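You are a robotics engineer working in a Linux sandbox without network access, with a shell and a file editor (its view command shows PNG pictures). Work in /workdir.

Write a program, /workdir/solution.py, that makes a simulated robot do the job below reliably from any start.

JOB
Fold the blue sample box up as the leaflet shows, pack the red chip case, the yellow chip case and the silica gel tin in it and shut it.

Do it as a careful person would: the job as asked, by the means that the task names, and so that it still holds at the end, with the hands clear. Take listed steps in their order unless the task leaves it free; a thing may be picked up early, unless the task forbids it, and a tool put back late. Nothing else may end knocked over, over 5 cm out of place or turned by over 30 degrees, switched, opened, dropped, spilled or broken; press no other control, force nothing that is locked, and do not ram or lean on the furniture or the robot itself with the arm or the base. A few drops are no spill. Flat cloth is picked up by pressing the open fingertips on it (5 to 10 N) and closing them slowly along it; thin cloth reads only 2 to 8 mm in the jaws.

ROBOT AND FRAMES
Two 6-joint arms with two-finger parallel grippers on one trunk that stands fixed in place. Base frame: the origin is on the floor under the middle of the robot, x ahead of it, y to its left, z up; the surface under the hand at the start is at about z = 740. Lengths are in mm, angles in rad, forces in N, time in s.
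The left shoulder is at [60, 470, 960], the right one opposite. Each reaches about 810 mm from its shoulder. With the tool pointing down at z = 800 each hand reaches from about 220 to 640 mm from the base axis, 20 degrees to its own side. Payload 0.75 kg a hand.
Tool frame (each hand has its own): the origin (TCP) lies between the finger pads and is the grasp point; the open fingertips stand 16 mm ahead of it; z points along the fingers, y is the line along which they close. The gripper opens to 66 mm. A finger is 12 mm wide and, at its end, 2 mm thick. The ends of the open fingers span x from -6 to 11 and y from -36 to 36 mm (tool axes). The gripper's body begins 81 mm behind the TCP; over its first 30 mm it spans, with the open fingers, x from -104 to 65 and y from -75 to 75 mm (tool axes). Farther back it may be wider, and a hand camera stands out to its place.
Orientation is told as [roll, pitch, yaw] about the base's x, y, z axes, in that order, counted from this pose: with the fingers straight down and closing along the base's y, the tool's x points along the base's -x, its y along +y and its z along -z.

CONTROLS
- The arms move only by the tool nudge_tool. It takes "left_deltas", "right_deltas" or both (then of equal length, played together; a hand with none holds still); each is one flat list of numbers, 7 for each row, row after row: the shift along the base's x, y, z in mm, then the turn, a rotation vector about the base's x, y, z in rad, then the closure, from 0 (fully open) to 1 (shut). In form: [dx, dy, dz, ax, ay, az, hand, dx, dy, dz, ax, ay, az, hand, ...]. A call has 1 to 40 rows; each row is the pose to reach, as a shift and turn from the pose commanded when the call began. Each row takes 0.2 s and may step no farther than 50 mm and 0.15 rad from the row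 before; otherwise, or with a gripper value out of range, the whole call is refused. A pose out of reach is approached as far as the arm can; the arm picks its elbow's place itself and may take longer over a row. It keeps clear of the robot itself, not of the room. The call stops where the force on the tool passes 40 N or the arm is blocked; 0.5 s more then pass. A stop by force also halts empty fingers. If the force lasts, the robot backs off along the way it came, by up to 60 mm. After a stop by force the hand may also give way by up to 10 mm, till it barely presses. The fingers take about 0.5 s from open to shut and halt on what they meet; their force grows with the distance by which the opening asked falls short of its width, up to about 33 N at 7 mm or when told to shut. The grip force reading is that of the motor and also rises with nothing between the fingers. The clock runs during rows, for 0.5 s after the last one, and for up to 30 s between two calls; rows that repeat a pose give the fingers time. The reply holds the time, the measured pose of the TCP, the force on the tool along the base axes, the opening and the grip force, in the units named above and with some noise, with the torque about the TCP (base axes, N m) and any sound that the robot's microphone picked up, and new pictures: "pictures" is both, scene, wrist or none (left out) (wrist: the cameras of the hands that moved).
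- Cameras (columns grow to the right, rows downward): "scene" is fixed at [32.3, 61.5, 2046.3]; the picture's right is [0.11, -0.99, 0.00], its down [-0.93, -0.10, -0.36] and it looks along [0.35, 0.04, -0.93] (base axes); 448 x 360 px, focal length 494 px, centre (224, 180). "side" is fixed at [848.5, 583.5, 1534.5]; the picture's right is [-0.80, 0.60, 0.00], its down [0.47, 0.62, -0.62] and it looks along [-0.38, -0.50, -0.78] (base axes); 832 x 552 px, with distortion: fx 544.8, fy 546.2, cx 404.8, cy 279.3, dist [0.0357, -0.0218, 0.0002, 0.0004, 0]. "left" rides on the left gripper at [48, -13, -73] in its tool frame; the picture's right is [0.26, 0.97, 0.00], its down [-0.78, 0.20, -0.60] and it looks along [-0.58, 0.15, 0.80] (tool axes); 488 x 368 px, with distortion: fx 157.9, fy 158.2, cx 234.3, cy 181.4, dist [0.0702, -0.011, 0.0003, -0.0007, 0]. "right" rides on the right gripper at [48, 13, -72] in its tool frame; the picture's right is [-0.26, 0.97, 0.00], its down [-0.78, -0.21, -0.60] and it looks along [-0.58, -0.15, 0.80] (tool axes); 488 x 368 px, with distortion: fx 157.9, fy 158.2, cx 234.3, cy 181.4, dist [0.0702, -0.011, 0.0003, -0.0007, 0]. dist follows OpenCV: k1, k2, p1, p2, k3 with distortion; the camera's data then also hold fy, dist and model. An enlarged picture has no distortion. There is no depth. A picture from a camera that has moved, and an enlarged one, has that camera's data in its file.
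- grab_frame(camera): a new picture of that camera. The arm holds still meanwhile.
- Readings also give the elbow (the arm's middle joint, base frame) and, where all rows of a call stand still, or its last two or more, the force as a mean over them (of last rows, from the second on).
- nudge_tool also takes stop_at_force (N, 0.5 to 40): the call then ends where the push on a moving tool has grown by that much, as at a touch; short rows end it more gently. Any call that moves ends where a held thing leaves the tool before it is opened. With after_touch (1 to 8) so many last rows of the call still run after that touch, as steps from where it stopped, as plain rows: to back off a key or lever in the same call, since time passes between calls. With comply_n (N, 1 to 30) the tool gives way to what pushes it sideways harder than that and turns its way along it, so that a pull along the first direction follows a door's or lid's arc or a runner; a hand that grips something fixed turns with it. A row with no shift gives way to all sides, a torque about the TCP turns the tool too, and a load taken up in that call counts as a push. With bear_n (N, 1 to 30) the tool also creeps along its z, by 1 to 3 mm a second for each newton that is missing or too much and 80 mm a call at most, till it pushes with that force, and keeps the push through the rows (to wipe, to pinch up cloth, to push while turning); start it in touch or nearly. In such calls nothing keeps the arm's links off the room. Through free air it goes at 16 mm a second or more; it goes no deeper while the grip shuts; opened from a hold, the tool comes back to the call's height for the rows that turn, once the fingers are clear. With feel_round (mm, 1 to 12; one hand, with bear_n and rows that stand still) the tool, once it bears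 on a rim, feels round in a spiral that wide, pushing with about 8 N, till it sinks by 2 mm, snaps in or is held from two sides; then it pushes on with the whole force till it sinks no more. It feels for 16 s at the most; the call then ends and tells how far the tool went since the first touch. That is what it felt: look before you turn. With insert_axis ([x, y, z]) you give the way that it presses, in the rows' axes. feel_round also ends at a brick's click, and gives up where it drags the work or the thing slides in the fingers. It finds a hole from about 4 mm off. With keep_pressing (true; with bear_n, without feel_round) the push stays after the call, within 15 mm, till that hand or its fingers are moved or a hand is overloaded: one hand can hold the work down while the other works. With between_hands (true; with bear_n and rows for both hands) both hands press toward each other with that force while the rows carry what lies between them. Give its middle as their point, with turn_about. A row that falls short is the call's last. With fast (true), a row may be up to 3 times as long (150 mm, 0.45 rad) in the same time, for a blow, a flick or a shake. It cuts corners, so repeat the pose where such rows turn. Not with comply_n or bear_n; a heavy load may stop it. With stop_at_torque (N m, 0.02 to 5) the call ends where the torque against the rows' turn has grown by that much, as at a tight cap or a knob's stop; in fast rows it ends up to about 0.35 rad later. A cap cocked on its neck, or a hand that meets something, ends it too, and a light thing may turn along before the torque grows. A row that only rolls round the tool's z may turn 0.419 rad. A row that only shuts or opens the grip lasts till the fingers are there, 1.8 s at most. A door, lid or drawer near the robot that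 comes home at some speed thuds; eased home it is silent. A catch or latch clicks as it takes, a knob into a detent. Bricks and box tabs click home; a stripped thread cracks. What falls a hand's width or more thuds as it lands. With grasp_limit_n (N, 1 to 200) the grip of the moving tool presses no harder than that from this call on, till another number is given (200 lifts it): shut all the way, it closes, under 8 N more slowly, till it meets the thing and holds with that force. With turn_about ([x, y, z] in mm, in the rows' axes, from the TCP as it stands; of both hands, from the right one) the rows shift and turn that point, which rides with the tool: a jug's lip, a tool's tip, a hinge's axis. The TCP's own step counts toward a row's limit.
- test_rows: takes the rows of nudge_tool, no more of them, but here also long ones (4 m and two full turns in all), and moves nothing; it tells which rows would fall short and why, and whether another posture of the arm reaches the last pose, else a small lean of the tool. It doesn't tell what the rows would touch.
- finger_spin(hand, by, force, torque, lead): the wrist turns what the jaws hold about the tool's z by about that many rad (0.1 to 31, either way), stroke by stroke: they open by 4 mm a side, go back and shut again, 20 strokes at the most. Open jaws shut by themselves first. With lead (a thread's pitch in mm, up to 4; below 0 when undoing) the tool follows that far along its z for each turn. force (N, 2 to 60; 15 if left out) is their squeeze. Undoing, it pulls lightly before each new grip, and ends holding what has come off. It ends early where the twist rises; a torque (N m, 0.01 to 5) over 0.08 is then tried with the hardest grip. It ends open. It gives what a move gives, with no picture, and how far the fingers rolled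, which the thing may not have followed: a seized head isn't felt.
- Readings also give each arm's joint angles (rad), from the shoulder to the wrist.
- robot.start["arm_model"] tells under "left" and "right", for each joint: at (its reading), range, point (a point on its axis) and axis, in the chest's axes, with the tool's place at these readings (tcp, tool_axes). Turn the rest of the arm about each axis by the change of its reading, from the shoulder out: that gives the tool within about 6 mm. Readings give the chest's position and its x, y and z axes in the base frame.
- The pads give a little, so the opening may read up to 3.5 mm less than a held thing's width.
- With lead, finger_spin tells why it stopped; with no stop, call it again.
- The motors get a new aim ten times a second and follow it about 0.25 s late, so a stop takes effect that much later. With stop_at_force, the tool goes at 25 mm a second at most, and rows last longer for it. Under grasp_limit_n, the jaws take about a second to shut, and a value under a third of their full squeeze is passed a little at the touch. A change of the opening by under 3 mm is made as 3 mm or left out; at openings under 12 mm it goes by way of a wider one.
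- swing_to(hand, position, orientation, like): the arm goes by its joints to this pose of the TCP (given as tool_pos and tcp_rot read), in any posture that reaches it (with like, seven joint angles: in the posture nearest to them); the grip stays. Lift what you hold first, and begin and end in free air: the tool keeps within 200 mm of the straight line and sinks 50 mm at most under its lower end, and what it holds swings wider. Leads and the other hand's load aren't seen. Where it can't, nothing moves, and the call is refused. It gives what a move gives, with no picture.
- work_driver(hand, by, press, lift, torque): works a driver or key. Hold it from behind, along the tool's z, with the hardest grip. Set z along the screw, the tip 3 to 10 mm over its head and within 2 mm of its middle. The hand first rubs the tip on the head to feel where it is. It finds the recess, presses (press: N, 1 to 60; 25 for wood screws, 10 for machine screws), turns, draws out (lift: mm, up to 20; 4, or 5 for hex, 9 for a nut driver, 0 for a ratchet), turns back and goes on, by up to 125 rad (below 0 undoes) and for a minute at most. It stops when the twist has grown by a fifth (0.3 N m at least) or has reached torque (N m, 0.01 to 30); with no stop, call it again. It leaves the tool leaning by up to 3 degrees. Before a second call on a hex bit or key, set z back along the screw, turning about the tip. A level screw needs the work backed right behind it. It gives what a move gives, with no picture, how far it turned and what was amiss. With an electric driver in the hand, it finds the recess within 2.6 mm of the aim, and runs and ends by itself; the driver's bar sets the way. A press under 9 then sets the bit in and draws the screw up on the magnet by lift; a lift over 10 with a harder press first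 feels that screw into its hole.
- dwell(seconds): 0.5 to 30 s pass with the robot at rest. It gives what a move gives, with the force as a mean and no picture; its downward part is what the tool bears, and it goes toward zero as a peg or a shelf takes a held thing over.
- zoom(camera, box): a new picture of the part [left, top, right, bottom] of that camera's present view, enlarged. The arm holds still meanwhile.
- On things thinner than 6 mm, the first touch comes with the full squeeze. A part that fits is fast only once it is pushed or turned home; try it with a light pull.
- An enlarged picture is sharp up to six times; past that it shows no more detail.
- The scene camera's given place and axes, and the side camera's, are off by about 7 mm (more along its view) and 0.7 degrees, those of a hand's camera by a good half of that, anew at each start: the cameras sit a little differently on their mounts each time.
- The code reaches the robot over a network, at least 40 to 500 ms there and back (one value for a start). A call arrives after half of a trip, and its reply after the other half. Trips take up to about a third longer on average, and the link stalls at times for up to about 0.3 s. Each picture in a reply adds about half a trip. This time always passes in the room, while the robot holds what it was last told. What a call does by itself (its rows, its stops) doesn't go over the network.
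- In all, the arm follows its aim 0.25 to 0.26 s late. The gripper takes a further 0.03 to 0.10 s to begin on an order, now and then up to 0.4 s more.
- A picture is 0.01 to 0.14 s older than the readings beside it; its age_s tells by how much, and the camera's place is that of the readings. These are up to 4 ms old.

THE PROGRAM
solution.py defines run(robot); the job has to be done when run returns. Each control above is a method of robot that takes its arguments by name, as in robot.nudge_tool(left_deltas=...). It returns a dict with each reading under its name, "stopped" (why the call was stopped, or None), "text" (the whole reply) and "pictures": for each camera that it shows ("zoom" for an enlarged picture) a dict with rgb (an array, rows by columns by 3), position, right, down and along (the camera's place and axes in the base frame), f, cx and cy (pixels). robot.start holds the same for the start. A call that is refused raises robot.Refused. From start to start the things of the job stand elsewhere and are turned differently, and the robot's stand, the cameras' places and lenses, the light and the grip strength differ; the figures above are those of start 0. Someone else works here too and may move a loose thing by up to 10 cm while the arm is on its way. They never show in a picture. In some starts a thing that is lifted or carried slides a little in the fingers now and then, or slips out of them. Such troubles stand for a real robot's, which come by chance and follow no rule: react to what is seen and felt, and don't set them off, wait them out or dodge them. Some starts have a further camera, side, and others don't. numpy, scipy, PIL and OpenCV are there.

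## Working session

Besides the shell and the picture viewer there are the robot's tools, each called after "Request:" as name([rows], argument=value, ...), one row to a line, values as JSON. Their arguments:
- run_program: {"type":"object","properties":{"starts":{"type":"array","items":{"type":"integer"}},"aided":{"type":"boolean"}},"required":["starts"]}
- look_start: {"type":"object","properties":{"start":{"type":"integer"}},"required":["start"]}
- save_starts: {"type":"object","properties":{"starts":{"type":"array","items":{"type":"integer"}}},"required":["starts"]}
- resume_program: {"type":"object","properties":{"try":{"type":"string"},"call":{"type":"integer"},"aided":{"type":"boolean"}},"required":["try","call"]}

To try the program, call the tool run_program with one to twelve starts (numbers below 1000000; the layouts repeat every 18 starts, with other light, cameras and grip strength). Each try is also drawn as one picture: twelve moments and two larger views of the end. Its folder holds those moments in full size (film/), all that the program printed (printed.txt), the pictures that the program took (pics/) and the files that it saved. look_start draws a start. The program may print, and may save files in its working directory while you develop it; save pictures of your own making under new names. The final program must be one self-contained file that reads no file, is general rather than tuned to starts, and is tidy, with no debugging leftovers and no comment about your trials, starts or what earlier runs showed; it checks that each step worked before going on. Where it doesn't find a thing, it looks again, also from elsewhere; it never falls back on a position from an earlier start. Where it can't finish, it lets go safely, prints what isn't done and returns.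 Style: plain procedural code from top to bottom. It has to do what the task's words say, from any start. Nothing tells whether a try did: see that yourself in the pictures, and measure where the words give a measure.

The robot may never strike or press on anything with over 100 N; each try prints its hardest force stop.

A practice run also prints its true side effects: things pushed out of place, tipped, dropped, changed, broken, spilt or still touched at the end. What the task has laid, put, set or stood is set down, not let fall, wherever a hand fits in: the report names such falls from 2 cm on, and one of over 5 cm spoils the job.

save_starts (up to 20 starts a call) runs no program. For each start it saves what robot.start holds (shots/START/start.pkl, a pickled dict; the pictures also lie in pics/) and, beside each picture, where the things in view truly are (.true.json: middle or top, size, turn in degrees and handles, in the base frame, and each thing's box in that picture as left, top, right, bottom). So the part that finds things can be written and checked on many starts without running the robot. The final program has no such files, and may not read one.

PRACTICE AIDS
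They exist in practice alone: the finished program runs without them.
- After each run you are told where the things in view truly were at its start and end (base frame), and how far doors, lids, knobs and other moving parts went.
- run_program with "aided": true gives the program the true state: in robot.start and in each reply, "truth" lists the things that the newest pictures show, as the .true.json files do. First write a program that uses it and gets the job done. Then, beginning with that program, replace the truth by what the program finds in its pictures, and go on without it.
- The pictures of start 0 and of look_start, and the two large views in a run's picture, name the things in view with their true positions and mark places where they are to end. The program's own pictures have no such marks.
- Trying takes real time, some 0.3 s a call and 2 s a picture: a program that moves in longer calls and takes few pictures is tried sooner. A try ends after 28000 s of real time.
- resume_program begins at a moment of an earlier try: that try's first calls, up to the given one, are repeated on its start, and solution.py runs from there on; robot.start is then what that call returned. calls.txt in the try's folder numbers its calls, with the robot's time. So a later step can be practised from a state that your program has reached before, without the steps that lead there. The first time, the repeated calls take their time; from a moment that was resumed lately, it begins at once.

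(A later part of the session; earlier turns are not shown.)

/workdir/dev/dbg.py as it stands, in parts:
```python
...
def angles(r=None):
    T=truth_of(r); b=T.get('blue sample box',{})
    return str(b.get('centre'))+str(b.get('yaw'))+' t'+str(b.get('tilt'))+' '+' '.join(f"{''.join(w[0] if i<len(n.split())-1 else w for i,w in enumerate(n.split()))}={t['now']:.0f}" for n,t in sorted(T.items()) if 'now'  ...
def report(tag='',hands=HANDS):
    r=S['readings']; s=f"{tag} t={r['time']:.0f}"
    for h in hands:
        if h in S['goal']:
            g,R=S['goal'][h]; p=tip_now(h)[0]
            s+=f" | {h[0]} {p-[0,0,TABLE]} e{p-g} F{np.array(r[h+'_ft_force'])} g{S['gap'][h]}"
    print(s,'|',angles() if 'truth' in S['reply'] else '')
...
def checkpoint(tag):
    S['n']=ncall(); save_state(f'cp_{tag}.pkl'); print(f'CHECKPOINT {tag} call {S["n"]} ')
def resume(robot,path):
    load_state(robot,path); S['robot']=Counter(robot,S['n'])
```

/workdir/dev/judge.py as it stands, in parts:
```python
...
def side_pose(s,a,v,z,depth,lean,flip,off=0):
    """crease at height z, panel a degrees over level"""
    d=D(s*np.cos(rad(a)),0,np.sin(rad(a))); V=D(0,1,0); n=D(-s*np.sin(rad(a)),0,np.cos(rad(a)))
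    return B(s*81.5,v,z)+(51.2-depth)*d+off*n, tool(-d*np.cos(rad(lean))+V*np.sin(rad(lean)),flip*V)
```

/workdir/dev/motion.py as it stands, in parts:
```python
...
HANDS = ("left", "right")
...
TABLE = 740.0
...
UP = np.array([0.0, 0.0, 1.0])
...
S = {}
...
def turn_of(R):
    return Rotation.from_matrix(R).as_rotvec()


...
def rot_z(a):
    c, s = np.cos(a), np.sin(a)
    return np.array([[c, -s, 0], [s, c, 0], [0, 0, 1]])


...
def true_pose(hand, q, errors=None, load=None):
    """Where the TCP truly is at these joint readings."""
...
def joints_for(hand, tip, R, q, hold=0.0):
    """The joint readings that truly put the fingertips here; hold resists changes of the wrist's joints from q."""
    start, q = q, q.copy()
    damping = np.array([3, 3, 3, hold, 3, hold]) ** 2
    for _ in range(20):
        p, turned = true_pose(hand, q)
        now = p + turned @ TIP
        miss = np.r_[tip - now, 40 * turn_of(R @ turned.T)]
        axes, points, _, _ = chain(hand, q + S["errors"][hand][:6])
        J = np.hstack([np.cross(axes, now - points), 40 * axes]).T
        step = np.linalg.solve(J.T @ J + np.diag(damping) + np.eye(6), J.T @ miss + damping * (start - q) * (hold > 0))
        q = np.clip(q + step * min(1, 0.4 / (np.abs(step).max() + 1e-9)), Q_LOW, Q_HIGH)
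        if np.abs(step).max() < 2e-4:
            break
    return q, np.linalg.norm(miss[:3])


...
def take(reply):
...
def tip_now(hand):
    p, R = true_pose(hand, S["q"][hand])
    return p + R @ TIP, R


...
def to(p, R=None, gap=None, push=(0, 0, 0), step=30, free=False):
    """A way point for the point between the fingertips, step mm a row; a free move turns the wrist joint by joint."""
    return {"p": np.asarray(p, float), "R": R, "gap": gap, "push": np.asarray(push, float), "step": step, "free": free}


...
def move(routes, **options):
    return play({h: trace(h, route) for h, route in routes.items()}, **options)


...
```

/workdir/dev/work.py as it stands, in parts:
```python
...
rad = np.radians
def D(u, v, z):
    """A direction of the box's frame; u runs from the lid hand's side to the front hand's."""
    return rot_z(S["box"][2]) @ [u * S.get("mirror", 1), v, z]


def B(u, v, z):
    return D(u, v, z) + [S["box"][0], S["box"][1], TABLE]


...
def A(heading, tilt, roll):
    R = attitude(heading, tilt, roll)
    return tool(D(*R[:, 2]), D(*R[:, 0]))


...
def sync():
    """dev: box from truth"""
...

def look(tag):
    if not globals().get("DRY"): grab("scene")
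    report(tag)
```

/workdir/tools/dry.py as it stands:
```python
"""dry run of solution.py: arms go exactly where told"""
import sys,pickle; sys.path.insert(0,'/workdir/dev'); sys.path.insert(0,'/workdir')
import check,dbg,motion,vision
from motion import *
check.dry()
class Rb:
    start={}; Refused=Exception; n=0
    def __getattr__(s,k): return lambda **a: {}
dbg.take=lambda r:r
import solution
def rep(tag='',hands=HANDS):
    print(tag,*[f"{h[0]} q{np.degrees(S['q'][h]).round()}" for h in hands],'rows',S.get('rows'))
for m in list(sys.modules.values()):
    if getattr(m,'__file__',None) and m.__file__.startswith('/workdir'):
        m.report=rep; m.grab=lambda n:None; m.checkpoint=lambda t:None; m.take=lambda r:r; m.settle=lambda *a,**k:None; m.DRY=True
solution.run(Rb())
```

```bash
cd /workdir; cat > solution.py <<'EOF'
import sys,pickle,time; sys.path.insert(0,'/workdir/dev')
from judge import *
def run(robot):
    resume(robot,'/workdir/runs/022_start0/cp_pinched.pkl')
    S['box'][:3]=400,20,rad(-42)
    move({'right':[to(B(0,-75,60),A(90,24,180),step=8)]}); look('moved')
    P=lambda a,z,depth,off=0,v=30: side_pose(-1,a,v,z,depth,-20,-1,off)
    move({'left':[to(*P(25,60,-35),40,free=True),to(*P(25,30,-15),step=15),to(*P(25,30,25),step=8)]}); look('straddle')
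    move({'left':[to(*P(25,30,25),gap=0,step=8)]},rest=3,grasp_limit_n=200); look('grip')
    move({'right':[to(B(0,-75,60),gap=60),to(B(0,-100,150),step=15),to(B(60,-220,180),A(90,10,150),step=30)]}); look('released')
    checkpoint('gripped')
    for a in (60,90,105,116):
        move({'left':[to(*P(b,4,25),step=8) for b in np.linspace(max(a-40,35),a,6)]},rest=2); look(f'to {a}')
        move({'left':[to(*P(a-40,60,25),step=8)]},rest=3); look('  lifted')
    move({'left':[to(*P(90,4,25),step=8),to(*P(90,4,25),gap=40),to(*P(90,4,-40),step=10)]}); look('let go')
    checkpoint('side1')
EOF
python tools/dry.py
```

```text
   REACH right 2.1
   LIMIT right [ 44.  29.  93.  -0.  22. 114.] [ 56.  37. 101.  39.  32. 175.]
moved l q[ 31.  27.  95.  46.  45. -85.] r q[ 56.  29. 101.  -0.  24. 175.] rows 13
straddle l q[ 42.  36. 137. 160.  58. -76.] r q[ 56.  29. 101.  -0.  24. 175.] rows 43
grip l q[ 42.  36. 137. 160.  58. -76.] r q[ 56.  29. 101.  -0.  24. 175.] rows 50
   LIMIT right [ 50.  -1. 101.  -0.  24. 157.] [ 57.  29. 116.   1.  54. 175.]
released l q[ 42.  36. 137. 160.  58. -76.] r q[ 50.  -1. 116.   0.  54. 157.] rows 68
   CLOSE {'l-table': (4, 'rail', 2)}
to 60 l q[ 43.  28. 124. 116.  17. -19.] r q[ 50.  -1. 116.   0.  54. 157.] rows 81
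  lifted l q[ 42.  33. 139. 161.  62. -77.] r q[ 50.  -1. 116.   0.  54. 157.] rows 92
to 90 l q[42. 38. 91. 29. 51. 76.] r q[ 50.  -1. 116.   0.  54. 157.] rows 113
  lifted l q[ 43.  18. 123.  80.  16.  15.] r q[ 50.  -1. 116.   0.  54. 157.] rows 125
to 105 l q[42. 48. 72. 24. 73. 87.] r q[ 50.  -1. 116.   0.  54. 157.] rows 147
  lifted l q[ 42.  20. 114.  46.  26.  54.] r q[ 50.  -1. 116.   0.  54. 157.] rows 160
to 116 l q[42. 59. 54. 23. 91. 93.] r q[ 50.  -1. 116.   0.  54. 157.] rows 182
  lifted l q[ 42.  24. 104.  33.  39.  69.] r q[ 50.  -1. 116.   0.  54. 157.] rows 195
let go l q[42. 31. 89. 26. 60. 81.] r q[ 50.  -1. 116.   0.  54. 157.] rows 216
```

Request:
resume_program(try="022_start0", call=21, aided=true)

```text
start 0: the program ran to its end; ended at 137 s after 26 calls; force stops 0; side effects: none; picture: runs/023_start0/film.png
truly, at the start (base frame, mm): blue sample box middle [434.0, 20.0, 741.0], turned -3.0 degrees; red chip case middle [616.0, -199.0, 749.0], turned -67.0 degrees; blue sample box inside top [434.0, 22.0, 743.0], turned -3.0 degrees; yellow chip case middle [430.0, -234.0, 749.0], turned 151.0 degrees; silica gel tin middle [633.0, 447.0, 748.0], turned -105.0 degrees; blue sample box left front ear middle [322.0, -87.0, 741.0], turned to -0.0 degrees (shut 90.0, open 0.0); blue sample box left lid wing middle [347.0, 247.0, 741.0], turned to 0.0 degrees (shut 90.0, open 0.0); blue sample box wall top middle [428.0, -121.0, 741.0], turned to -0.0 degrees (shut 90.0, open 0.0); blue sample box inner wall middle [426.0, -149.0, 741.0], turned to -0.0 degrees (shut 90.0, open 0.0); blue sample box front wall middle [429.0, -92.0, 741.0], turned to -0.0 degrees (shut 90.0, open 0.0); blue sample box left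 back ear middle [332.0, 137.0, 741.0], turned to 0.0 degrees (shut 90.0, open 0.0); blue sample box lid middle [443.0, 239.0, 741.0], turned to 0.0 degrees (shut 90.0, open 0.0); blue sample box back wall middle [439.0, 132.0, 741.0], turned to -0.0 degrees (shut 90.0, open 0.0); blue sample box left side middle [327.0, 25.0, 741.0], turned to -0.0 degrees (shut 90.0, open 0.0); blue sample box lid flap middle [448.0, 342.0, 741.0], turned to 0.0 degrees (shut 90.0, open 0.0); blue sample box right lid wing middle [540.0, 238.0, 741.0], turned to 0.0 degrees (shut 90.0, open 0.0)
truly, at the end (base frame, mm): blue sample box middle [382.0, 24.0, 742.0], turned -25.0 degrees; red chip case middle [616.0, -199.0, 749.0], turned -67.0 degrees; blue sample box inside top [383.0, 26.0, 743.0], turned -25.0 degrees; yellow chip case middle [430.0, -234.0, 749.0], turned 151.0 degrees; silica gel tin middle [633.0, 447.0, 748.0], turned -105.0 degrees; blue sample box back wall middle [430.0, 126.0, 742.0], turned to 0.1 degrees (shut 90.0, open 0.0); blue sample box left back ear middle [333.0, 171.0, 742.0], turned to 1.3 degrees (shut 90.0, open 0.0); blue sample box left side middle [285.0, 70.0, 742.0], turned to 0.0 degrees (shut 90.0, open 0.0); blue sample box right back ear middle [527.0, 80.0, 742.0], turned to 1.2 degrees (shut 90.0, open 0.0); blue sample box lid middle [475.0, 223.0, 742.0], turned to -0.1 degrees (shut 90.0, open 0.0); blue sample box left lid wing middle [389.0, 267.0, 742.0], turned to 0.4 degrees (shut 90.0, open 0.0); blue sample box right side middle [479.0, -21.0, 742.0], turned to 0.0 degrees (shut 90.0, open 0.0); blue sample box inner wall middle [310.0, -129.0, 742.0], turned to 0.2 degrees (shut 90.0, open 0.0); blue sample box front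 wall middle [335.0, -77.0, 742.0], turned to -0.1 degrees (shut 90.0, open 0.0); blue sample box left front ear middle [238.0, -32.0, 742.0], turned to 0.3 degrees (shut 90.0, open 0.0); blue sample box wall top middle [322.0, -104.0, 742.0], turned to 0.2 degrees (shut 90.0, open 0.0)
truly, parts that move: blue sample box left front ear turns from 90 (shut) to 0 (open) degrees: -0 at the start, -0 to 0.3 on the way, 0.3 at the end; blue sample box left lid wing turns from 90 (shut) to 0 (open) degrees: 0 at the start, 0 to 0.4 on the way, 0.4 at the end; blue sample box wall top turns from 90 (shut) to 0 (open) degrees: -0 at the start, -0 to 0.2 on the way, 0.2 at the end; blue sample box inner wall turns from 90 (shut) to 0 (open) degrees: -0 at the start, -0 to 0.2 on the way, 0.2 at the end; blue sample box front wall turns from 90 (shut) to 0 (open) degrees: -0 at the start, -0.1 to -0 on the way, -0.1 at the end; blue sample box left back ear turns from 90 (shut) to 0 (open) degrees: 0 at the start, 0 to 1.3 on the way, 1.3 at the end; blue sample box lid turns from 90 (shut) to 0 (open) degrees: 0 at the start, -0.1 to 4.6 on the way, -0.1 at the end; blue sample box back wall turns from 90 (shut) to 0 (open) degrees: -0 at the start, -0 to 5.8 on the way, 0.1 at the end
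 bwall=3 lid=3
straddle t=90 | l [341.3 114.   41.5] e[-0.6  1.3  0.4] F[-1.1  2.4  0.5] g38.6 | r [350.6 -35.   61.7] e[ 2.3 -0.7  1.5] F[ 0.7 -0.4 -0.1] g51.6 | [383.0, 28.0, 782.0]-25.0 t14 bwall=6 lid=5
grip t=92 | l [341.7 113.4  41.2] e[-0.2  0.7  0.2] F[ 0.4  0.7 -1. ] g0.0 | r [350.6 -35.   61.8] e[ 2.3 -0.7  1.6] F[ 0.4  0.9 -0.5] g51.6 | [383.0, 28.0, 783.0]-25.0 t13 bwall=5 lid=4
   LIMIT right [ 50.  -1. 101.   0.  24. 157.] [ 57.  29. 116.   1.  54. 175.]
released t=97 | l [341.7 113.4  41.6] e[-0.2  0.6  0.6] F[-0.3 -0.7 -0.8] g0.0 | r [ 298.2 -183.8  179.9] e[ 0.8 -0.2 -0.1] F[ 0.6  1.2 -1.7] g59.7 | [382.0, 24.0, 742.0]-25.0 t0 lbear=1 rbear=1
CHECKPOINT gripped call 29 
   CLOSE {'l-table': (4, 'rail', 2)}
to 60 t=100 | l [347.2 106.2  25.5] e[-2.4  0.6 -1. ] F[-0.5  0.3 -0.5] g0.0 | r [ 298. -184.  180.] e[ 0.6 -0.4  0. ] F[ 1.3  0.3 -0.3] g59.7 | [382.0, 24.0, 742.0]-25.0 t0 lbear=1 rbear=1
  lifted t=104 | l [342.3 111.2  73.6] e[ 1.  -2.1  4.6] F[ 0.9 -0.5  0.1] g0.0 | r [ 298.  -184.2  180. ] e[ 0.6 -0.6 -0. ] F[ 1.5  1.  -0.6] g59.7 | [382.0, 24.0, 742.0]-25.0 t0 lbear=1 rbear=1
to 90 t=110 | l [358.2  96.5  30.6] e[-1.3 -0.3  0.4] F[-1.9 -0.3 -1. ] g0.0 | r [ 297.6 -184.2  180.1] e[ 0.2 -0.6  0.1] F[ 0.9  0.8 -0.6] g59.7 | [382.0, 24.0, 742.0]-25.0 t0 lbear=1 rbear=1
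  lifted t=114 | l [346.2 107.3  80.7] e[-0.9 -0.6  0.3] F[ 1.2 -0.9 -1.6] g0.0 | r [ 297.7 -184.1  180.2] e[ 0.4 -0.5  0.2] F[1.1 0.6 0. ] g59.7 | [382.0, 24.0, 742.0]-25.0 t0 lbear=1 rbear=1
to 105 t=119 | l [365.1  93.8  30. ] e[0.6 1.5 0.7] F[-0.5  0.6  0.2] g0.0 | r [ 297.8 -184.2  180.7] e[ 0.4 -0.5  0.7] F[ 1.   0.2 -1.1] g59.7 | [382.0, 24.0, 742.0]-25.0 t0 lbear=1 rbear=1
  lifted t=122 | l [353.3 103.9  83.5] e[ 2.  -0.3 -0.3] F[ 1.2 -1.4 -0.2] g0.0 | r [ 297.8 -184.1  180.7] e[ 0.4 -0.5  0.7] F[ 0.8  0.2 -1.4] g59.7 | [382.0, 24.0, 742.0]-25.0 t0 lbear=1 rbear=1
to 116 t=128 | l [368.1  89.7  30.5] e[0.  0.5 3. ] F[ 2.2 -1.  -0.1] g0.0 | r [ 297.8 -184.1  180.8] e[ 0.4 -0.5  0.8] F[-0.1  0.2  0.1] g59.7 | [382.0, 24.0, 742.0]-25.0 t0 lbear=1 rbear=1
  lifted t=131 | l [355.7 100.3  83.7] e[ 0.9 -0.8 -1.7] F[ 1.7 -2.6 -1.3] g0.0 | r [ 297.8 -184.1  180.8] e[ 0.5 -0.4  0.8] F[ 0.2 -0.5 -0.2] g59.7 | [382.0, 24.0, 742.0]-25.0 t0 lbear=1 rbear=1
let go t=136 | l [358.4  97.2  94.4] e[-1.1  0.3 -0.8] F[ 0.8 -0.1 -0.6] g40.0 | r [ 297.9 -184.   180.9] e[ 0.5 -0.4  0.9] F[-0.1  0.  -0.5] g59.7 | [382.0, 24.0, 742.0]-25.0 t0 lbear=1 rbear=1
CHECKPOINT side1 call 47
```

```bash
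cd /workdir; head -4 runs/023_start0/printed.txt | cut -c1-250; ls runs/023_start0/film runs/023_start0/pics; cat tools/tile.py; python tools/tile.py /tmp/a.png 2 500 runs/023_start0/film/0[1-4]*.png
```

```text
   REACH right 2.1
   LIMIT right [ 44.  29.  93.  -0.  22. 114.] [ 56.  37. 101.  39.  32. 175.]
moved t=81 | l [438.8 111.6 119.1] e[ 2.  -0.8 -0.9] F[-0.5  0.3 -1.4] g29.7 | r [348.5 -34.   61.3] e[0.2 0.3 1.1] F[-0.7 -0.4 -0.5] g51.6 | [381.0, 29.0, 784.0]-25.0 t12 bwall=3 lid=3
straddle t=90 | l [341.3 114.   41.5] e[-0.6  1.3  0.4] F[-1.1  2.4  0.5] g38.6 | r [350.6 -35.   61.7] e[ 2.3 -0.7  1.5] F[ 0.7 -0.4 -0.1] g51.6 | [383.0, 28.0, 782.0]-25.0 t14 bwall=6 lid=5
runs/023_start0/film:
00_49s.png
01_68s.png
02_81s.png
03_81s.png
04_90s.png
05_97s.png
06_104s.png
07_110s.png
08_119s.png
09_122s.png
10_131s.png
11_137s.png

runs/023_start0/pics:
035_scene.json
035_scene.png
038_scene.json
038_scene.png
040_scene.json
040_scene.png
042_scene.json
042_scene.png
044_scene.json
044_scene.png
046_scene.json
046_scene.png
049_scene.json
049_scene.png
051_scene.json
051_scene.png
053_scene.json
053_scene.png
055_scene.json
055_scene.png
057_scene.json
057_scene.png
059_scene.json
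059_scene.png
061_scene.json
061_scene.png
import sys,cv2,numpy as np
# usage: tile.py out cols width files...
out,cols,w=sys.argv[1],int(sys.argv[2]),int(sys.argv[3]); ims=[]
for f in sys.argv[4:]:
    im=cv2.imread(f); im=cv2.resize(im,(w,int(im.shape[0]*w/im.shape[1])),interpolation=cv2.INTER_AREA if w<im.shape[1] else cv2.INTER_CUBIC)
    cv2.putText(im,f.split('/')[-1][:-4],(4,16),0,0.5,(0,0,255),1); ims.append(im)
H=max(i.shape[0] for i in ims); ims=[cv2.copyMakeBorder(i,0,H-i.shape[0],0,0,0) for i in ims]
while len(ims)%cols: ims.append(ims[0]*0)
cv2.imwrite(out,np.vstack([np.hstack(ims[i:i+cols]) for i in range(0,len(ims),cols)]))
```

View /tmp/a.png

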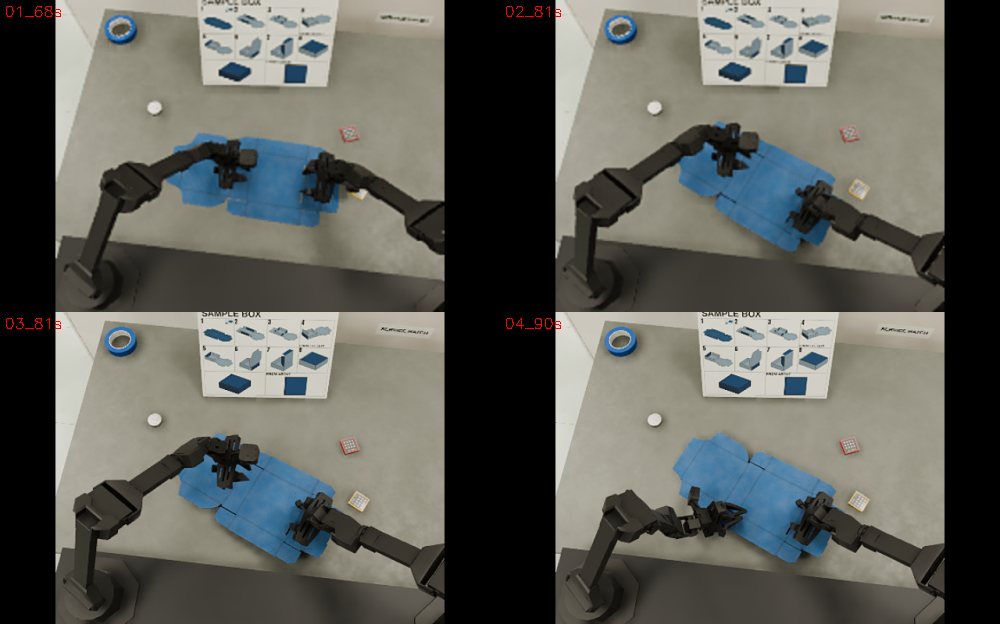

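```bash
cd /workdir; python - <<'EOF'
import pickle,numpy as np,sys
sys.path.insert(0,'dev')
s=pickle.load(open('shots/0/start.pkl','rb'))
for h in ('left','right'):
    m=s['arm_model'][h]
    print({k:(v if k!='joints' else '') for k,v in m.items()} if isinstance(m,dict) else m)
    for j in m.get('joints',[]): print(j)
    break
c=pickle.load(open('runs/023_start0/cp_gripped.pkl','rb'))
for l in c['log'][-5:]:
    for h,v in l.items(): print(h,np.degrees(v[0]).round(1),np.degrees(v[1]).round(1))
print(np.degrees(c['errors']['right'][:6]).round(1))
EOF
```

```text
{'at': [0.72414, 0.18483, 0.0, 1.42855, -0.00052, 1.54409, 0.72065], 'range': [[-3.05433, 3.05433], [-1.81514, 1.22173], [0.0, 0.0], [0.03491, 3.10669], [-3.05433, 3.05433], [-1.8326, 2.19911], [-3.05433, 3.05433]], 'point': [[60.0, 470.0, -48.0], [60.0, 470.0, 0.0], [60.0, 470.0, 0.0], [145.1, 394.7, 283.9], [294.8, 262.3, 275.4], [369.6, 196.1, 271.2], [368.4, 197.2, 166.4]], 'axis': [[0.0, 0.0, -1.0], [0.6626, 0.749, 0.0], [0.0, 0.0, 0.0], [0.6626, 0.749, 0.0], [-0.7483, 0.662, 0.0426], [0.6626, 0.749, 0.0005], [0.0116, -0.0109, 0.9999]], 'slides': [False, False, False, False, False, False, False], 'tcp': [367.4, 198.3, 71.4], 'tool_axes': [[-0.9999, 0.0028, 0.0109], [0.0029, 0.9999, 0.0109], [-0.0108, 0.0109, -0.9999]]}
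right [ 42.8  37.5  89.2  39.5  35.7 108.5] [ 42.9  38.7  90.   39.5  35.3 108.5]
right [ 5.650e+01  2.830e+01  1.007e+02 -1.000e-01  2.430e+01  1.748e+02] [ 56.4  29.3 101.    0.3  24.5 174.6]
left [ 41.9  35.4 137.1 160.4  58.5 -76. ] [ 41.7  35.9 137.5 160.1  57.8 -76. ]
left [ 41.9  35.4 137.1 160.3  58.4 -76. ] [ 41.9  36.2 137.4 160.5  58.2 -75.8]
right [ 50.1  -1.4 115.4   0.3  54.1 156.9] [ 49.9  -0.6 115.6   0.5  54.2 156.4]
[ 0.4 -0.   0.3 -0.8  0.5 -4. ]
```

```bash
cd /workdir; python - <<'EOF'
import cv2,numpy as np
a=cv2.imread('runs/023_start0/film/02_81s.png'); b=cv2.imread('runs/023_start0/film/01_68s.png'); print(a.shape)
H,W=a.shape[:2]
f=lambda im: cv2.resize(im[int(H*.42):int(H*.85),int(W*.5):int(W*.8)],None,fx=450/(W*.3),fy=450/(W*.3),interpolation=cv2.INTER_CUBIC)
g=lambda im:np.clip(255*(im/255.)**0.55,0,255).astype(np.uint8)
cv2.imwrite('/tmp/a.png',g(np.hstack([f(b),f(a)])))
import sys; sys.path.insert(0,'dev')
from judge import *
c=pickle.load(open('runs/023_start0/cp_gripped.pkl','rb')); S.update(c)
for l in c['log'][-5:-3]:
    p,R=true_pose('right',l['right'][1]); print(p,np.round(R.T,2).tolist())
EOF
```

```text
(400, 640, 3)
[404.3 -47.3 794.8] [[0.0, 0.87, 0.5], [1.0, -0.0, 0.0], [0.0, 0.5, -0.87]]
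[343.6 -42.3 814.5] [[0.35, 0.85, 0.4], [0.91, -0.41, 0.08], [0.23, 0.34, -0.91]]
```

View /tmp/a.png

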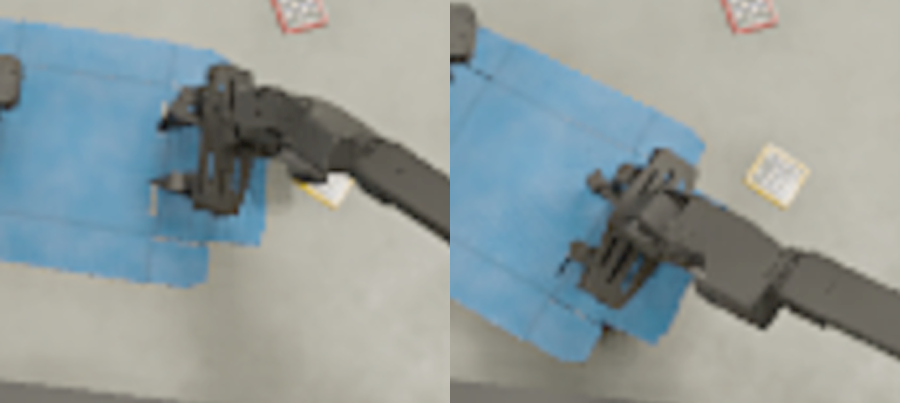

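```bash
cd /workdir; python - <<'EOF'
s=open('/workdir/dev/motion.py').read()
s=s.replace("return q, np.linalg.norm(miss[:3])","return q, np.linalg.norm(miss)")
open('/workdir/dev/motion.py','w').write(s)
s=open('/workdir/dev/dbg.py').read()
s=s.replace("""            g,R=S['goal'][h]; p=tip_now(h)[0]
            s+=f" | {h[0]} {p-[0,0,TABLE]} e{p-g} F{np.array(r[h+'_ft_force'])} g{S['gap'][h]}\"""","""            g,R=S['goal'][h]; p,Rn=tip_now(h); L=lambda v:(rot_z(-S['box'][2])@v)*[S.get('mirror',1),1,1]
            i=lambda v:'['+','.join(str(int(round(x))) for x in v)+']'
            s+=f" | {h[0]} {i(L(p-[*S['box'][:2],TABLE]))} e{i(L(p-g))} {np.degrees(np.linalg.norm(turn_of(Rn@R.T))):.0f}d F{i(L(np.array(r[h+'_ft_force'])))} g{S['gap'][h]}\"""")
s=s.replace("""    return str(b.get('centre'))+str(b.get('yaw'))""","""    return str([int(x) for x in b.get('centre',[])]).replace(' ','')+str(b.get('yaw'))""").replace("abs(t['now'])>0.5","abs(t['now'])>1.5")
open('/workdir/dev/dbg.py','w').write(s)
s=open('/workdir/dev/work.py').read()
s=s.replace('def look(tag):','def look(tag,hands=HANDS):').replace('    report(tag)','    report(tag,hands)')
open('/workdir/dev/work.py','w').write(s)
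EOF
cat > solution.py <<'EOF'
import sys,pickle,time; sys.path.insert(0,'/workdir/dev')
from judge import *
def run(robot):
    resume(robot,'/workdir/runs/008_start0/cp_cal.pkl')
    V=D(0,1,0)
    move({'left':[to(B(0,110,80),A(-90,35,180),30,free=True),to(B(0,110,12),step=15),to(B(0,110,5),push=(0,0,-20),step=4)],
          'right':[to(B(2,-69,80),A(90,30,0),66,free=True),to(B(2,-69,12),step=15),to(B(2,-69,5),push=(0,0,-10),step=4),to(B(2,-76,4),push=-3*V-12*UP,step=1)]}); report('')
    move({'right':[to(B(2,-75,3),push=-12*UP,step=1),to(B(2,-75,3),gap=40,push=-12*UP,step=1)]},rest=4,grasp_limit_n=14); report('pinch')
    move({'left':[to(B(0,110,5),step=4),to(B(0,110,120),step=15),to(B(-100,200,200),A(-50,10,0),free=True)]})
    move({'right':[to(B(2,-75,3),step=4),to(B(2,-75,30),step=8)]})
    S['box'][:3]=400,20,rad(-45)
    move({'right':[to(B(0,-75,60),A(90,24,0),step=8)]}); look('moved',['right'])
    checkpoint('pinched')
    P=lambda a,z,depth,off=0,v=30: side_pose(-1,a,v,z,depth,-20,-1,off)
    move({'left':[to(*P(25,60,-35),40,free=True),to(*P(25,30,-15),step=15),to(*P(25,30,25),step=8)]}); look('straddle')
    move({'left':[to(*P(25,30,25),gap=0,step=8)]},rest=3,grasp_limit_n=200); look('grip')
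    move({'right':[to(B(0,-75,60),gap=60),to(B(0,-100,150),step=15),to(B(60,-220,180),A(90,10,0),step=30)]}); look('released',['left'])
    checkpoint('gripped')
    for a in (60,90,105,116):
        move({'left':[to(*P(b,4,25),step=8) for b in np.linspace(max(a-40,35),a,6)]},rest=2); look(f'to {a}',['left'])
        move({'left':[to(*P(a-30,60,25),step=8)]},rest=3); look('  lifted',['left'])
    move({'left':[to(*P(90,4,25),step=8),to(*P(90,4,25),gap=40),to(*P(90,4,-40),step=10)]}); look('let go',['left'])
    checkpoint('side1')
EOF
python tools/dry.py | grep -v rows
```

```text
   REACH left 3.7
   CLOSE {'l-table': (4, 'rail', 2)}
   REACH left 3.7
```

Request:
resume_program(try="008_start0", call=15, aided=true)

```text
start 0: the program ran to its end; ended at 137 s after 31 calls; force stops 0; side effects: none; picture: runs/024_start0/film.png
truly, at the start (base frame, mm): blue sample box middle [434.0, 20.0, 741.0], turned -3.0 degrees; red chip case middle [616.0, -199.0, 749.0], turned -67.0 degrees; blue sample box inside top [434.0, 22.0, 743.0], turned -3.0 degrees; yellow chip case middle [430.0, -234.0, 749.0], turned 151.0 degrees; silica gel tin middle [633.0, 447.0, 748.0], turned -105.0 degrees; blue sample box left front ear middle [322.0, -87.0, 741.0], turned to -0.0 degrees (shut 90.0, open 0.0); blue sample box left lid wing middle [347.0, 247.0, 741.0], turned to 0.0 degrees (shut 90.0, open 0.0); blue sample box wall top middle [428.0, -121.0, 741.0], turned to -0.0 degrees (shut 90.0, open 0.0); blue sample box inner wall middle [426.0, -149.0, 741.0], turned to -0.0 degrees (shut 90.0, open 0.0); blue sample box front wall middle [429.0, -92.0, 741.0], turned to -0.0 degrees (shut 90.0, open 0.0); blue sample box left back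 ear middle [332.0, 137.0, 741.0], turned to 0.0 degrees (shut 90.0, open 0.0); blue sample box lid middle [443.0, 239.0, 741.0], turned to 0.0 degrees (shut 90.0, open 0.0); blue sample box back wall middle [439.0, 132.0, 741.0], turned to -0.0 degrees (shut 90.0, open 0.0); blue sample box left side middle [327.0, 25.0, 741.0], turned to -0.0 degrees (shut 90.0, open 0.0); blue sample box lid flap middle [448.0, 342.0, 741.0], turned to 0.0 degrees (shut 90.0, open 0.0); blue sample box right lid wing middle [540.0, 238.0, 741.0], turned to 0.0 degrees (shut 90.0, open 0.0)
truly, at the end (base frame, mm): blue sample box middle [404.0, 5.0, 742.0], turned -45.0 degrees; red chip case middle [616.0, -199.0, 749.0], turned -67.0 degrees; blue sample box inside top [405.0, 6.0, 743.0], turned -45.0 degrees; yellow chip case middle [430.0, -234.0, 749.0], turned 151.0 degrees; silica gel tin middle [633.0, 447.0, 748.0], turned -105.0 degrees; blue sample box left side middle [337.0, 72.0, 763.0], turned to 58.8 degrees (shut 90.0, open 0.0); blue sample box left back ear middle [416.0, 151.0, 763.0], turned to -1.4 degrees (shut 90.0, open 0.0); blue sample box back wall middle [483.0, 84.0, 741.0], turned to -0.0 degrees (shut 90.0, open 0.0); blue sample box left front ear middle [257.0, -7.0, 763.0], turned to 0.0 degrees (shut 90.0, open 0.0); blue sample box left lid wing middle [494.0, 231.0, 742.0], turned to 0.0 degrees (shut 90.0, open 0.0); blue sample box front wall middle [324.0, -74.0, 742.0], turned to 0.0 degrees (shut 90.0, open 0.0); blue sample box inner wall middle [283.0, -114.0, 742.0], turned to 0.0 degrees (shut 90.0, open 0.0); blue sample box wall top middle [303.0, -94.0, 742.0], turned to 0.0 degrees (shut 90.0, open 0.0); blue sample box lid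 middle [559.0, 159.0, 741.0], turned to 0.0 degrees (shut 90.0, open 0.0); blue sample box right side middle [479.0, -71.0, 742.0], turned to 1.3 degrees (shut 90.0, open 0.0); blue sample box right front ear middle [399.0, -150.0, 742.0], turned to -0.1 degrees (shut 90.0, open 0.0)
truly, parts that move: blue sample box left front ear turns from 90 (shut) to 0 (open) degrees: -0 at the start, -0 to -0 on the way, 0 at the end; blue sample box left lid wing turns from 90 (shut) to 0 (open) degrees: 0 at the start, 0 to 0 on the way, 0 at the end; blue sample box wall top turns from 90 (shut) to 0 (open) degrees: -0 at the start, -0 to -0 on the way, 0 at the end; blue sample box inner wall turns from 90 (shut) to 0 (open) degrees: -0 at the start, -0 to -0 on the way, 0 at the end; blue sample box front wall turns from 90 (shut) to 0 (open) degrees: -0 at the start, -0.4 to -0 on the way, 0 at the end; blue sample box left back ear turns from 90 (shut) to 0 (open) degrees: 0 at the start, -1.4 to 0 on the way, -1.4 at the end; blue sample box lid turns from 90 (shut) to 0 (open) degrees: 0 at the start, -0.5 to 3.1 on the way, 0 at the end; blue sample box back wall turns from 90 (shut) to 0 (open) degrees: -0 at the start, -1.5 to 3 on the way, -0 at the end
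 t=58 | l [-2,111,5] e[-2,1,0] 1d F[-4,2,21] g29.4 | r [0,-76,3] e[-2,0,-1] 0d F[1,5,6] g65.9 | [434,20,741]-3.0 t0 
pinch t=66 | l [-2,111,5] e[-2,1,0] 1d F[-4,3,21] g29.4 | r [3,-75,3] e[1,0,0] 0d F[1,1,11] g56.2 | [434,20,741]-3.0 t0 
moved t=83 | r [-1,-75,60] e[-1,-1,0] 0d F[0,2,-2] g51.6 | [398,18,783]-44.0 t11 bwall=3
CHECKPOINT pinched call 22 
straddle t=91 | l [-105,30,41] e[0,0,0] 0d F[-1,1,0] g38.9 | r [-1,-76,60] e[-1,-1,0] 0d F[-1,1,-1] g51.6 | [397,18,783]-44.0 t11 bwall=3 lid=3
STOPPED stopped in row 6 (right hand): the held thing left the tool; the commanded pose is now the measured one
grip t=92 | l [-105,31,42] e[1,1,1] 0d F[0,-1,2] g1.9 | r [-1,-76,60] e[-1,-1,0] 0d F[0,-1,0] g43.7 | [392,16,762]-48.0 t9 lside=15 rside=2
released t=97 | l [-105,31,42] e[1,1,1] 1d F[0,-1,1] g1.9 | [392,16,762]-48.0 t9 lside=15 rside=2
CHECKPOINT gripped call 28 
   REACH left 3.7
   CLOSE {'l-table': (4, 'rail', 2)}
to 60 t=100 | l [-91,29,34] e[4,-1,7] 2d F[1,0,0] g1.9 | [398,10,751]-46.0 t4 lside=48 rbear=2 rside=2
  lifted t=104 | l [-99,32,81] e[5,2,8] 1d F[0,0,0] g1.9 | [393,13,792]-48.0 t15 lside=15
   REACH left 3.7
to 90 t=110 | l [-76,30,37] e[5,0,7] 2d F[3,0,0] g1.9 | [399,9,752]-46.0 t4 bwall=2 lside=84 rbear=3 rside=2
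  lifted t=113 | l [-88,31,90] e[6,1,7] 1d F[2,1,0] g1.9 | [395,13,785]-47.0 t19 lside=42
to 105 t=119 | l [-71,30,35] e[4,0,6] 2d F[3,-1,0] g1.9 | [399,10,751]-45.0 t4 bwall=2 lside=100 rbear=3
  lifted t=122 | l [-85,31,90] e[4,1,4] 1d F[3,0,-2] g1.9 | [394,14,784]-47.0 t18 lside=57
to 116 t=128 | l [-66,29,37] e[4,-1,9] 1d F[2,0,-1] g1.9 | [399,10,752]-44.0 t4 bwall=2 lside=110 rbear=2
  lifted t=131 | l [-79,29,91] e[5,-1,4] 1d F[4,0,-1] g1.9 | [395,11,785]-46.0 t18 lside=67
let go t=136 | l [-77,30,101] e[4,0,6] 1d F[4,1,-1] g40.5 | [404,5,742]-45.0 t0 lside=59
CHECKPOINT side1 call 46
```

```bash
cd /workdir; cat > solution.py <<'EOF'
import sys,pickle,time; sys.path.insert(0,'/workdir/dev')
from judge import *
def run(robot):
    resume(robot,'/workdir/runs/024_start0/cp_gripped.pkl')
    P=lambda a,z,depth=25,off=0,v=30: side_pose(-1,a,v,z,depth,-20,-1,off)
    move({'left':[to(*P(b,0),step=8) for b in (45,55,65)]}); look('65',['left'])
    move({'left':[to(*P(65,40),step=8)]})
    S['box'][:3]=400,130,rad(-45)
    move({'left':[to(*P(65,40),step=15)]})
    def free(a): move({'left':[to(*P(a,140),step=15)]},rest=4); look('   free',[])
    free(65)
    for a,t in ((80,0),(80,10),(110,0),(110,3),(110,20),(130,0),(130,10),(145,0),(145,10)):
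        move({'left':[to(*P(70,20),step=15)]+[to(*P(b,0),step=8) for b in np.linspace(70,a,4)]},rest=2); look(f'to {a} {t}',['left'])
        if t: take(S['robot'].dwell(seconds=t))
        move({'left':[to(*P(b,0),step=8) for b in np.linspace(a,max(a-50,70),3)]})
        free(75)
    take(S['robot'].dwell(seconds=30)); look('30 s',[])
EOF
python tools/dry.py | grep -v rows
```

```text
   REACH left 4.4
   REACH left 40.1
   LIMIT left [26.  7. 36. 16. 29. 23.] [ 34.  70. 124.  57. 122.  94.]
   REACH left 43.0
   LIMIT left [30. 33. 35. 16. 55. 65.] [ 34.  70. 102.  25. 123.  94.]
   REACH left 40.1
   LIMIT left [26.  7. 36. 16. 29. 23.] [ 34.  70. 124.  57. 122.  94.]
   REACH left 43.0
   LIMIT left [30. 33. 35. 16. 55. 65.] [ 34.  70. 102.  25. 123.  94.]
```

```bash
cd /workdir; sed -i 's/,(145,0),(145,10))/,(136,0))/' solution.py; python tools/dry.py | grep -v rows
```

```text
   REACH left 4.4
```

Request:
resume_program(try="024_start0", call=28, aided=true)

```text
start 0: the program ran to its end; ended at 289 s after 52 calls; force stops 0; side effects: flat box left side is still touched; picture: runs/025_start0/film.png
truly, at the start (base frame, mm): blue sample box middle [434.0, 20.0, 741.0], turned -3.0 degrees; red chip case middle [616.0, -199.0, 749.0], turned -67.0 degrees; blue sample box inside top [434.0, 22.0, 743.0], turned -3.0 degrees; yellow chip case middle [430.0, -234.0, 749.0], turned 151.0 degrees; silica gel tin middle [633.0, 447.0, 748.0], turned -105.0 degrees; blue sample box left front ear middle [322.0, -87.0, 741.0], turned to -0.0 degrees (shut 90.0, open 0.0); blue sample box left lid wing middle [347.0, 247.0, 741.0], turned to 0.0 degrees (shut 90.0, open 0.0); blue sample box wall top middle [428.0, -121.0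, 741.0], turned to -0.0 degrees (shut 90.0, open 0.0); blue sample box inner wall middle [426.0, -149.0, 741.0], turned to -0.0 degrees (shut 90.0, open 0.0); blue sample box front wall middle [429.0, -92.0, 741.0], turned to -0.0 degrees (shut 90.0, open 0.0); blue sample box left back ear middle [332.0, 137.0, 741.0], turned to 0.0 degrees (shut 90.0, open 0.0); blue sample box lid middle [443.0, 239.0, 741.0], turned to 0.0 degrees (shut 90.0, open 0.0); blue sample box back wall middle [439.0, 132.0, 741.0], turned to -0.0 degrees (shut 90.0, open 0.0); blue sample box left side middle [327.0, 25.0, 741.0], turned to -0.0 degrees (shut 90.0, open 0.0); blue sample box lid flap middle [448.0, 342.0, 741.0], turned to 0.0 degrees (shut 90.0, open 0.0); blue sample box right lid wing middle [540.0, 238.0, 741.0], turned to 0.0 degrees (shut 90.0, open 0.0)
truly, at the end (base frame, mm): blue sample box middle [390.0, 123.0, 859.0], turned -47.0 degrees; red chip case middle [616.0, -199.0, 749.0], turned -67.0 degrees; blue sample box inside top [392.0, 124.0, 860.0], turned -47.0 degrees; yellow chip case middle [430.0, -234.0, 749.0], turned 151.0 degrees; silica gel tin middle [633.0, 447.0, 748.0], turned -105.0 degrees; blue sample box left side middle [335.0, 183.0, 916.0], turned to 51.6 degrees (shut 90.0, open 0.0); blue sample box left back ear middle [415.0, 262.0, 909.0], turned to -1.4 degrees (shut 90.0, open 0.0); blue sample box back wall middle [470.0, 201.0, 852.0], turned to -1.4 degrees (shut 90.0, open 0.0); blue sample box left front ear middle [255.0, 105.0, 922.0], turned to 0.0 degrees (shut 90.0, open 0.0); blue sample box left lid wing middle [487.0, 344.0, 881.0], turned to 0.0 degrees (shut 90.0, open 0.0); blue sample box front wall middle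 [310.0, 44.0, 865.0], turned to -0.4 degrees (shut 90.0, open 0.0); blue sample box inner wall middle [268.0, 5.0, 868.0], turned to -0.0 degrees (shut 90.0, open 0.0); blue sample box lid middle [545.0, 277.0, 843.0], turned to -0.5 degrees (shut 90.0, open 0.0); blue sample box right front ear middle [377.0, -28.0, 824.0], turned to -0.2 degrees (shut 90.0, open 0.0); blue sample box wall top middle [289.0, 24.0, 866.0], turned to -0.0 degrees (shut 90.0, open 0.0); blue sample box right side middle [457.0, 50.0, 817.0], turned to 1.3 degrees (shut 90.0, open 0.0)
truly, parts that move: blue sample box left front ear turns from 90 (shut) to 0 (open) degrees: -0 at the start, -0 to -0 on the way, 0 at the end; blue sample box left lid wing turns from 90 (shut) to 0 (open) degrees: 0 at the start, 0 to 0 on the way, 0 at the end; blue sample box wall top turns from 90 (shut) to 0 (open) degrees: -0 at the start, -0 to -0 on the way, -0 at the end; blue sample box inner wall turns from 90 (shut) to 0 (open) degrees: -0 at the start, -0 to -0 on the way, -0 at the end; blue sample box front wall turns from 90 (shut) to 0 (open) degrees: -0 at the start, -0.4 to -0 on the way, -0.4 at the end; blue sample box left back ear turns from 90 (shut) to 0 (open) degrees: 0 at the start, -2.6 to 0 on the way, -1.4 at the end; blue sample box lid turns from 90 (shut) to 0 (open) degrees: 0 at the start, -0.5 to 3.1 on the way, -0.5 at the end; blue sample box back wall turns from 90 (shut) to 0 (open) degrees: -0 at the start, -1.5 to 3 on the way, -1.4 at the end
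   REACH left 4.4
65 t=100 | l [-90,30,30] e[3,0,6] 1d F[0,0,0] g1.9 | [398,10,750]-46.0 t4 bwall=3 lside=54 rbear=3 rside=2
   free t=109 | [381,137,835]-49.0 t43 lside=21
to 80 0 t=115 | l [-82,30,32] e[4,0,6] 2d F[-1,0,0] g1.9 | [399,121,749]-46.0 t4 bwall=3 lside=75 rbear=3
   free t=121 | [382,136,834]-48.0 t43 lside=32
to 80 10 t=126 | l [-83,31,32] e[3,1,7] 1d F[-2,-1,0] g1.9 | [399,122,749]-46.0 t3 bwall=2 lside=75 rbear=3
   free t=143 | [382,136,836]-48.0 t42 lside=33
to 110 0 t=148 | l [-69,29,30] e[3,-1,6] 1d F[-1,-2,0] g1.9 | [399,120,748]-45.0 t3 bwall=2 lbear=-2 lside=106 rbear=2
   free t=156 | [383,132,841]-48.0 t36 lside=39
to 110 3 t=161 | l [-69,30,31] e[4,0,7] 1d F[0,0,0] g1.9 | [401,120,748]-45.0 t3 bwall=2 lbear=-2 lside=106 rbear=3
   free t=172 | [388,128,850]-48.0 t31 lside=43
to 110 20 t=178 | l [-70,30,31] e[3,0,7] 1d F[2,0,1] g1.9 | [400,121,749]-44.0 t3 bwall=2 lbear=-3 lside=107 rbear=2
   free t=205 | [387,128,848]-48.0 t31 lside=44
to 130 0 t=211 | l [-62,30,27] e[3,0,7] 1d F[2,2,-1] g1.9 | [400,120,747]-43.0 t3 bwall=2 lbear=-2 lside=126 rbear=2
   free t=219 | [388,125,850]-48.0 t28 lside=47
to 130 10 t=225 | l [-62,31,28] e[2,1,7] 1d F[-4,-1,0] g1.9 | [400,121,748]-43.0 t3 bwall=2 lbear=-2 lside=127 rbear=2
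   free t=243 | [389,124,857]-47.0 t24 lside=51
to 136 0 t=250 | l [-60,31,26] e[3,1,8] 1d F[-2,0,0] g1.9 | [400,121,748]-43.0 t3 bwall=2 lbear=-2 lside=132 rbear=2
   free t=258 | [390,122,859]-47.0 t23 lside=52
30 s t=288 | [390,123,859]-47.0 t23 lside=52
```

```bash
cd /workdir; cat > solution.py <<'EOF'
import sys,pickle,time; sys.path.insert(0,'/workdir/dev')
from judge import *
def run(robot):
    resume(robot,'/workdir/runs/024_start0/cp_side1.pkl')
    sync()
    def at(a,r=40,v=40):
        t=rad(a); return B(-81.5-r*np.cos(t)-3*np.sin(t),v,1.35+r*np.sin(t)-3*np.cos(t))
    move({'left':[to(B(-160,40,90),step=15),to(B(-150,40,40),A(-35,35,90),0,free=True),to(at(40,45),step=10)],
          'right':[to(B(40,-55,80),A(110,35,90),20,free=True),to(B(40,-55,12),step=15),to(B(40,-55,5),push=(0,0,-20),step=4)]}); look('ready')
    checkpoint('ready')
    for a,t in ((90,0),(110,0),(110,10),(130,0),(150,0),(165,0),(175,0),(175,10)):
        move({'left':[to(at(b),step=8) for b in np.linspace(50,a,10)]},rest=2); look(f'to {a} {t}',['left'])
        if t: take(S['robot'].dwell(seconds=t))
        move({'left':[to(at(b),step=15) for b in np.linspace(a,45,8)]},rest=2); look('    free',[])
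    take(S['robot'].dwell(seconds=30)); look('30 s',[])
    take(S['robot'].dwell(seconds=30)); look('60 s',[])
EOF
python tools/dry.py | grep -v rows
```

```text
   SINGULAR right 10.0 q4 jump 3.0
   LIMIT left [ 40.  25. 114.  72.  19. 156.] [ 40.  28. 123.  86.  21. 171.]
   LIMIT left [ 40.  25. 114.  72.  19. 158.] [ 40.  28. 123.  84.  21. 171.]
   LIMIT left [ 40.  25. 113.  69.  19. 158.] [ 40.  28. 122.  83.  21. 174.]
   LIMIT left [ 40.  25. 113.  69.  20. 160.] [ 40.  28. 122.  81.  21. 174.]
   LIMIT left [ 40.  25. 110.  66.  20. 161.] [ 40.  31. 122.  80.  22. 175.]
   LIMIT left [ 40.  26. 110.  66.  20. 161.] [ 40.  31. 122.  78.  22. 175.]
   LIMIT left [ 40.  26. 107.  64.  20. 162.] [ 40.  34. 121.  78.  22. 175.]
   LIMIT left [ 40.  26. 107.  64.  20. 162.] [ 40.  34. 121.  75.  22. 175.]
   REACH left 2.3
   LIMIT left [ 40.  26. 105.  61.  20. 163.] [ 41.  36. 121.  74.  23. 175.]
   LIMIT left [ 40.  26. 105.  61.  20. 164.] [ 41.  36. 121.  71.  23. 175.]
   REACH left 2.9
   LIMIT left [ 40.  26. 103.  58.  20. 165.] [ 41.  37. 120.  70.  23. 175.]
   LIMIT left [ 40.  26. 103.  58.  20. 166.] [ 41.  37. 120.  67.  23. 175.]
   REACH left 3.4
   LIMIT left [ 40.  26. 103.  55.  21. 166.] [ 41.  37. 119.  66.  24. 175.]
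   LIMIT left [ 40.  26. 103.  55.  21. 166.] [ 41.  37. 119.  64.  24. 175.]
```

```bash
cd /workdir; sed -i 's/A(-35,35,90)/A(-35,35,-90)/; s/A(110,35,90)/A(80,25,90)/' solution.py; python tools/dry.py | grep -v rows | sort | uniq | head -5
```

```text
(no output)
```

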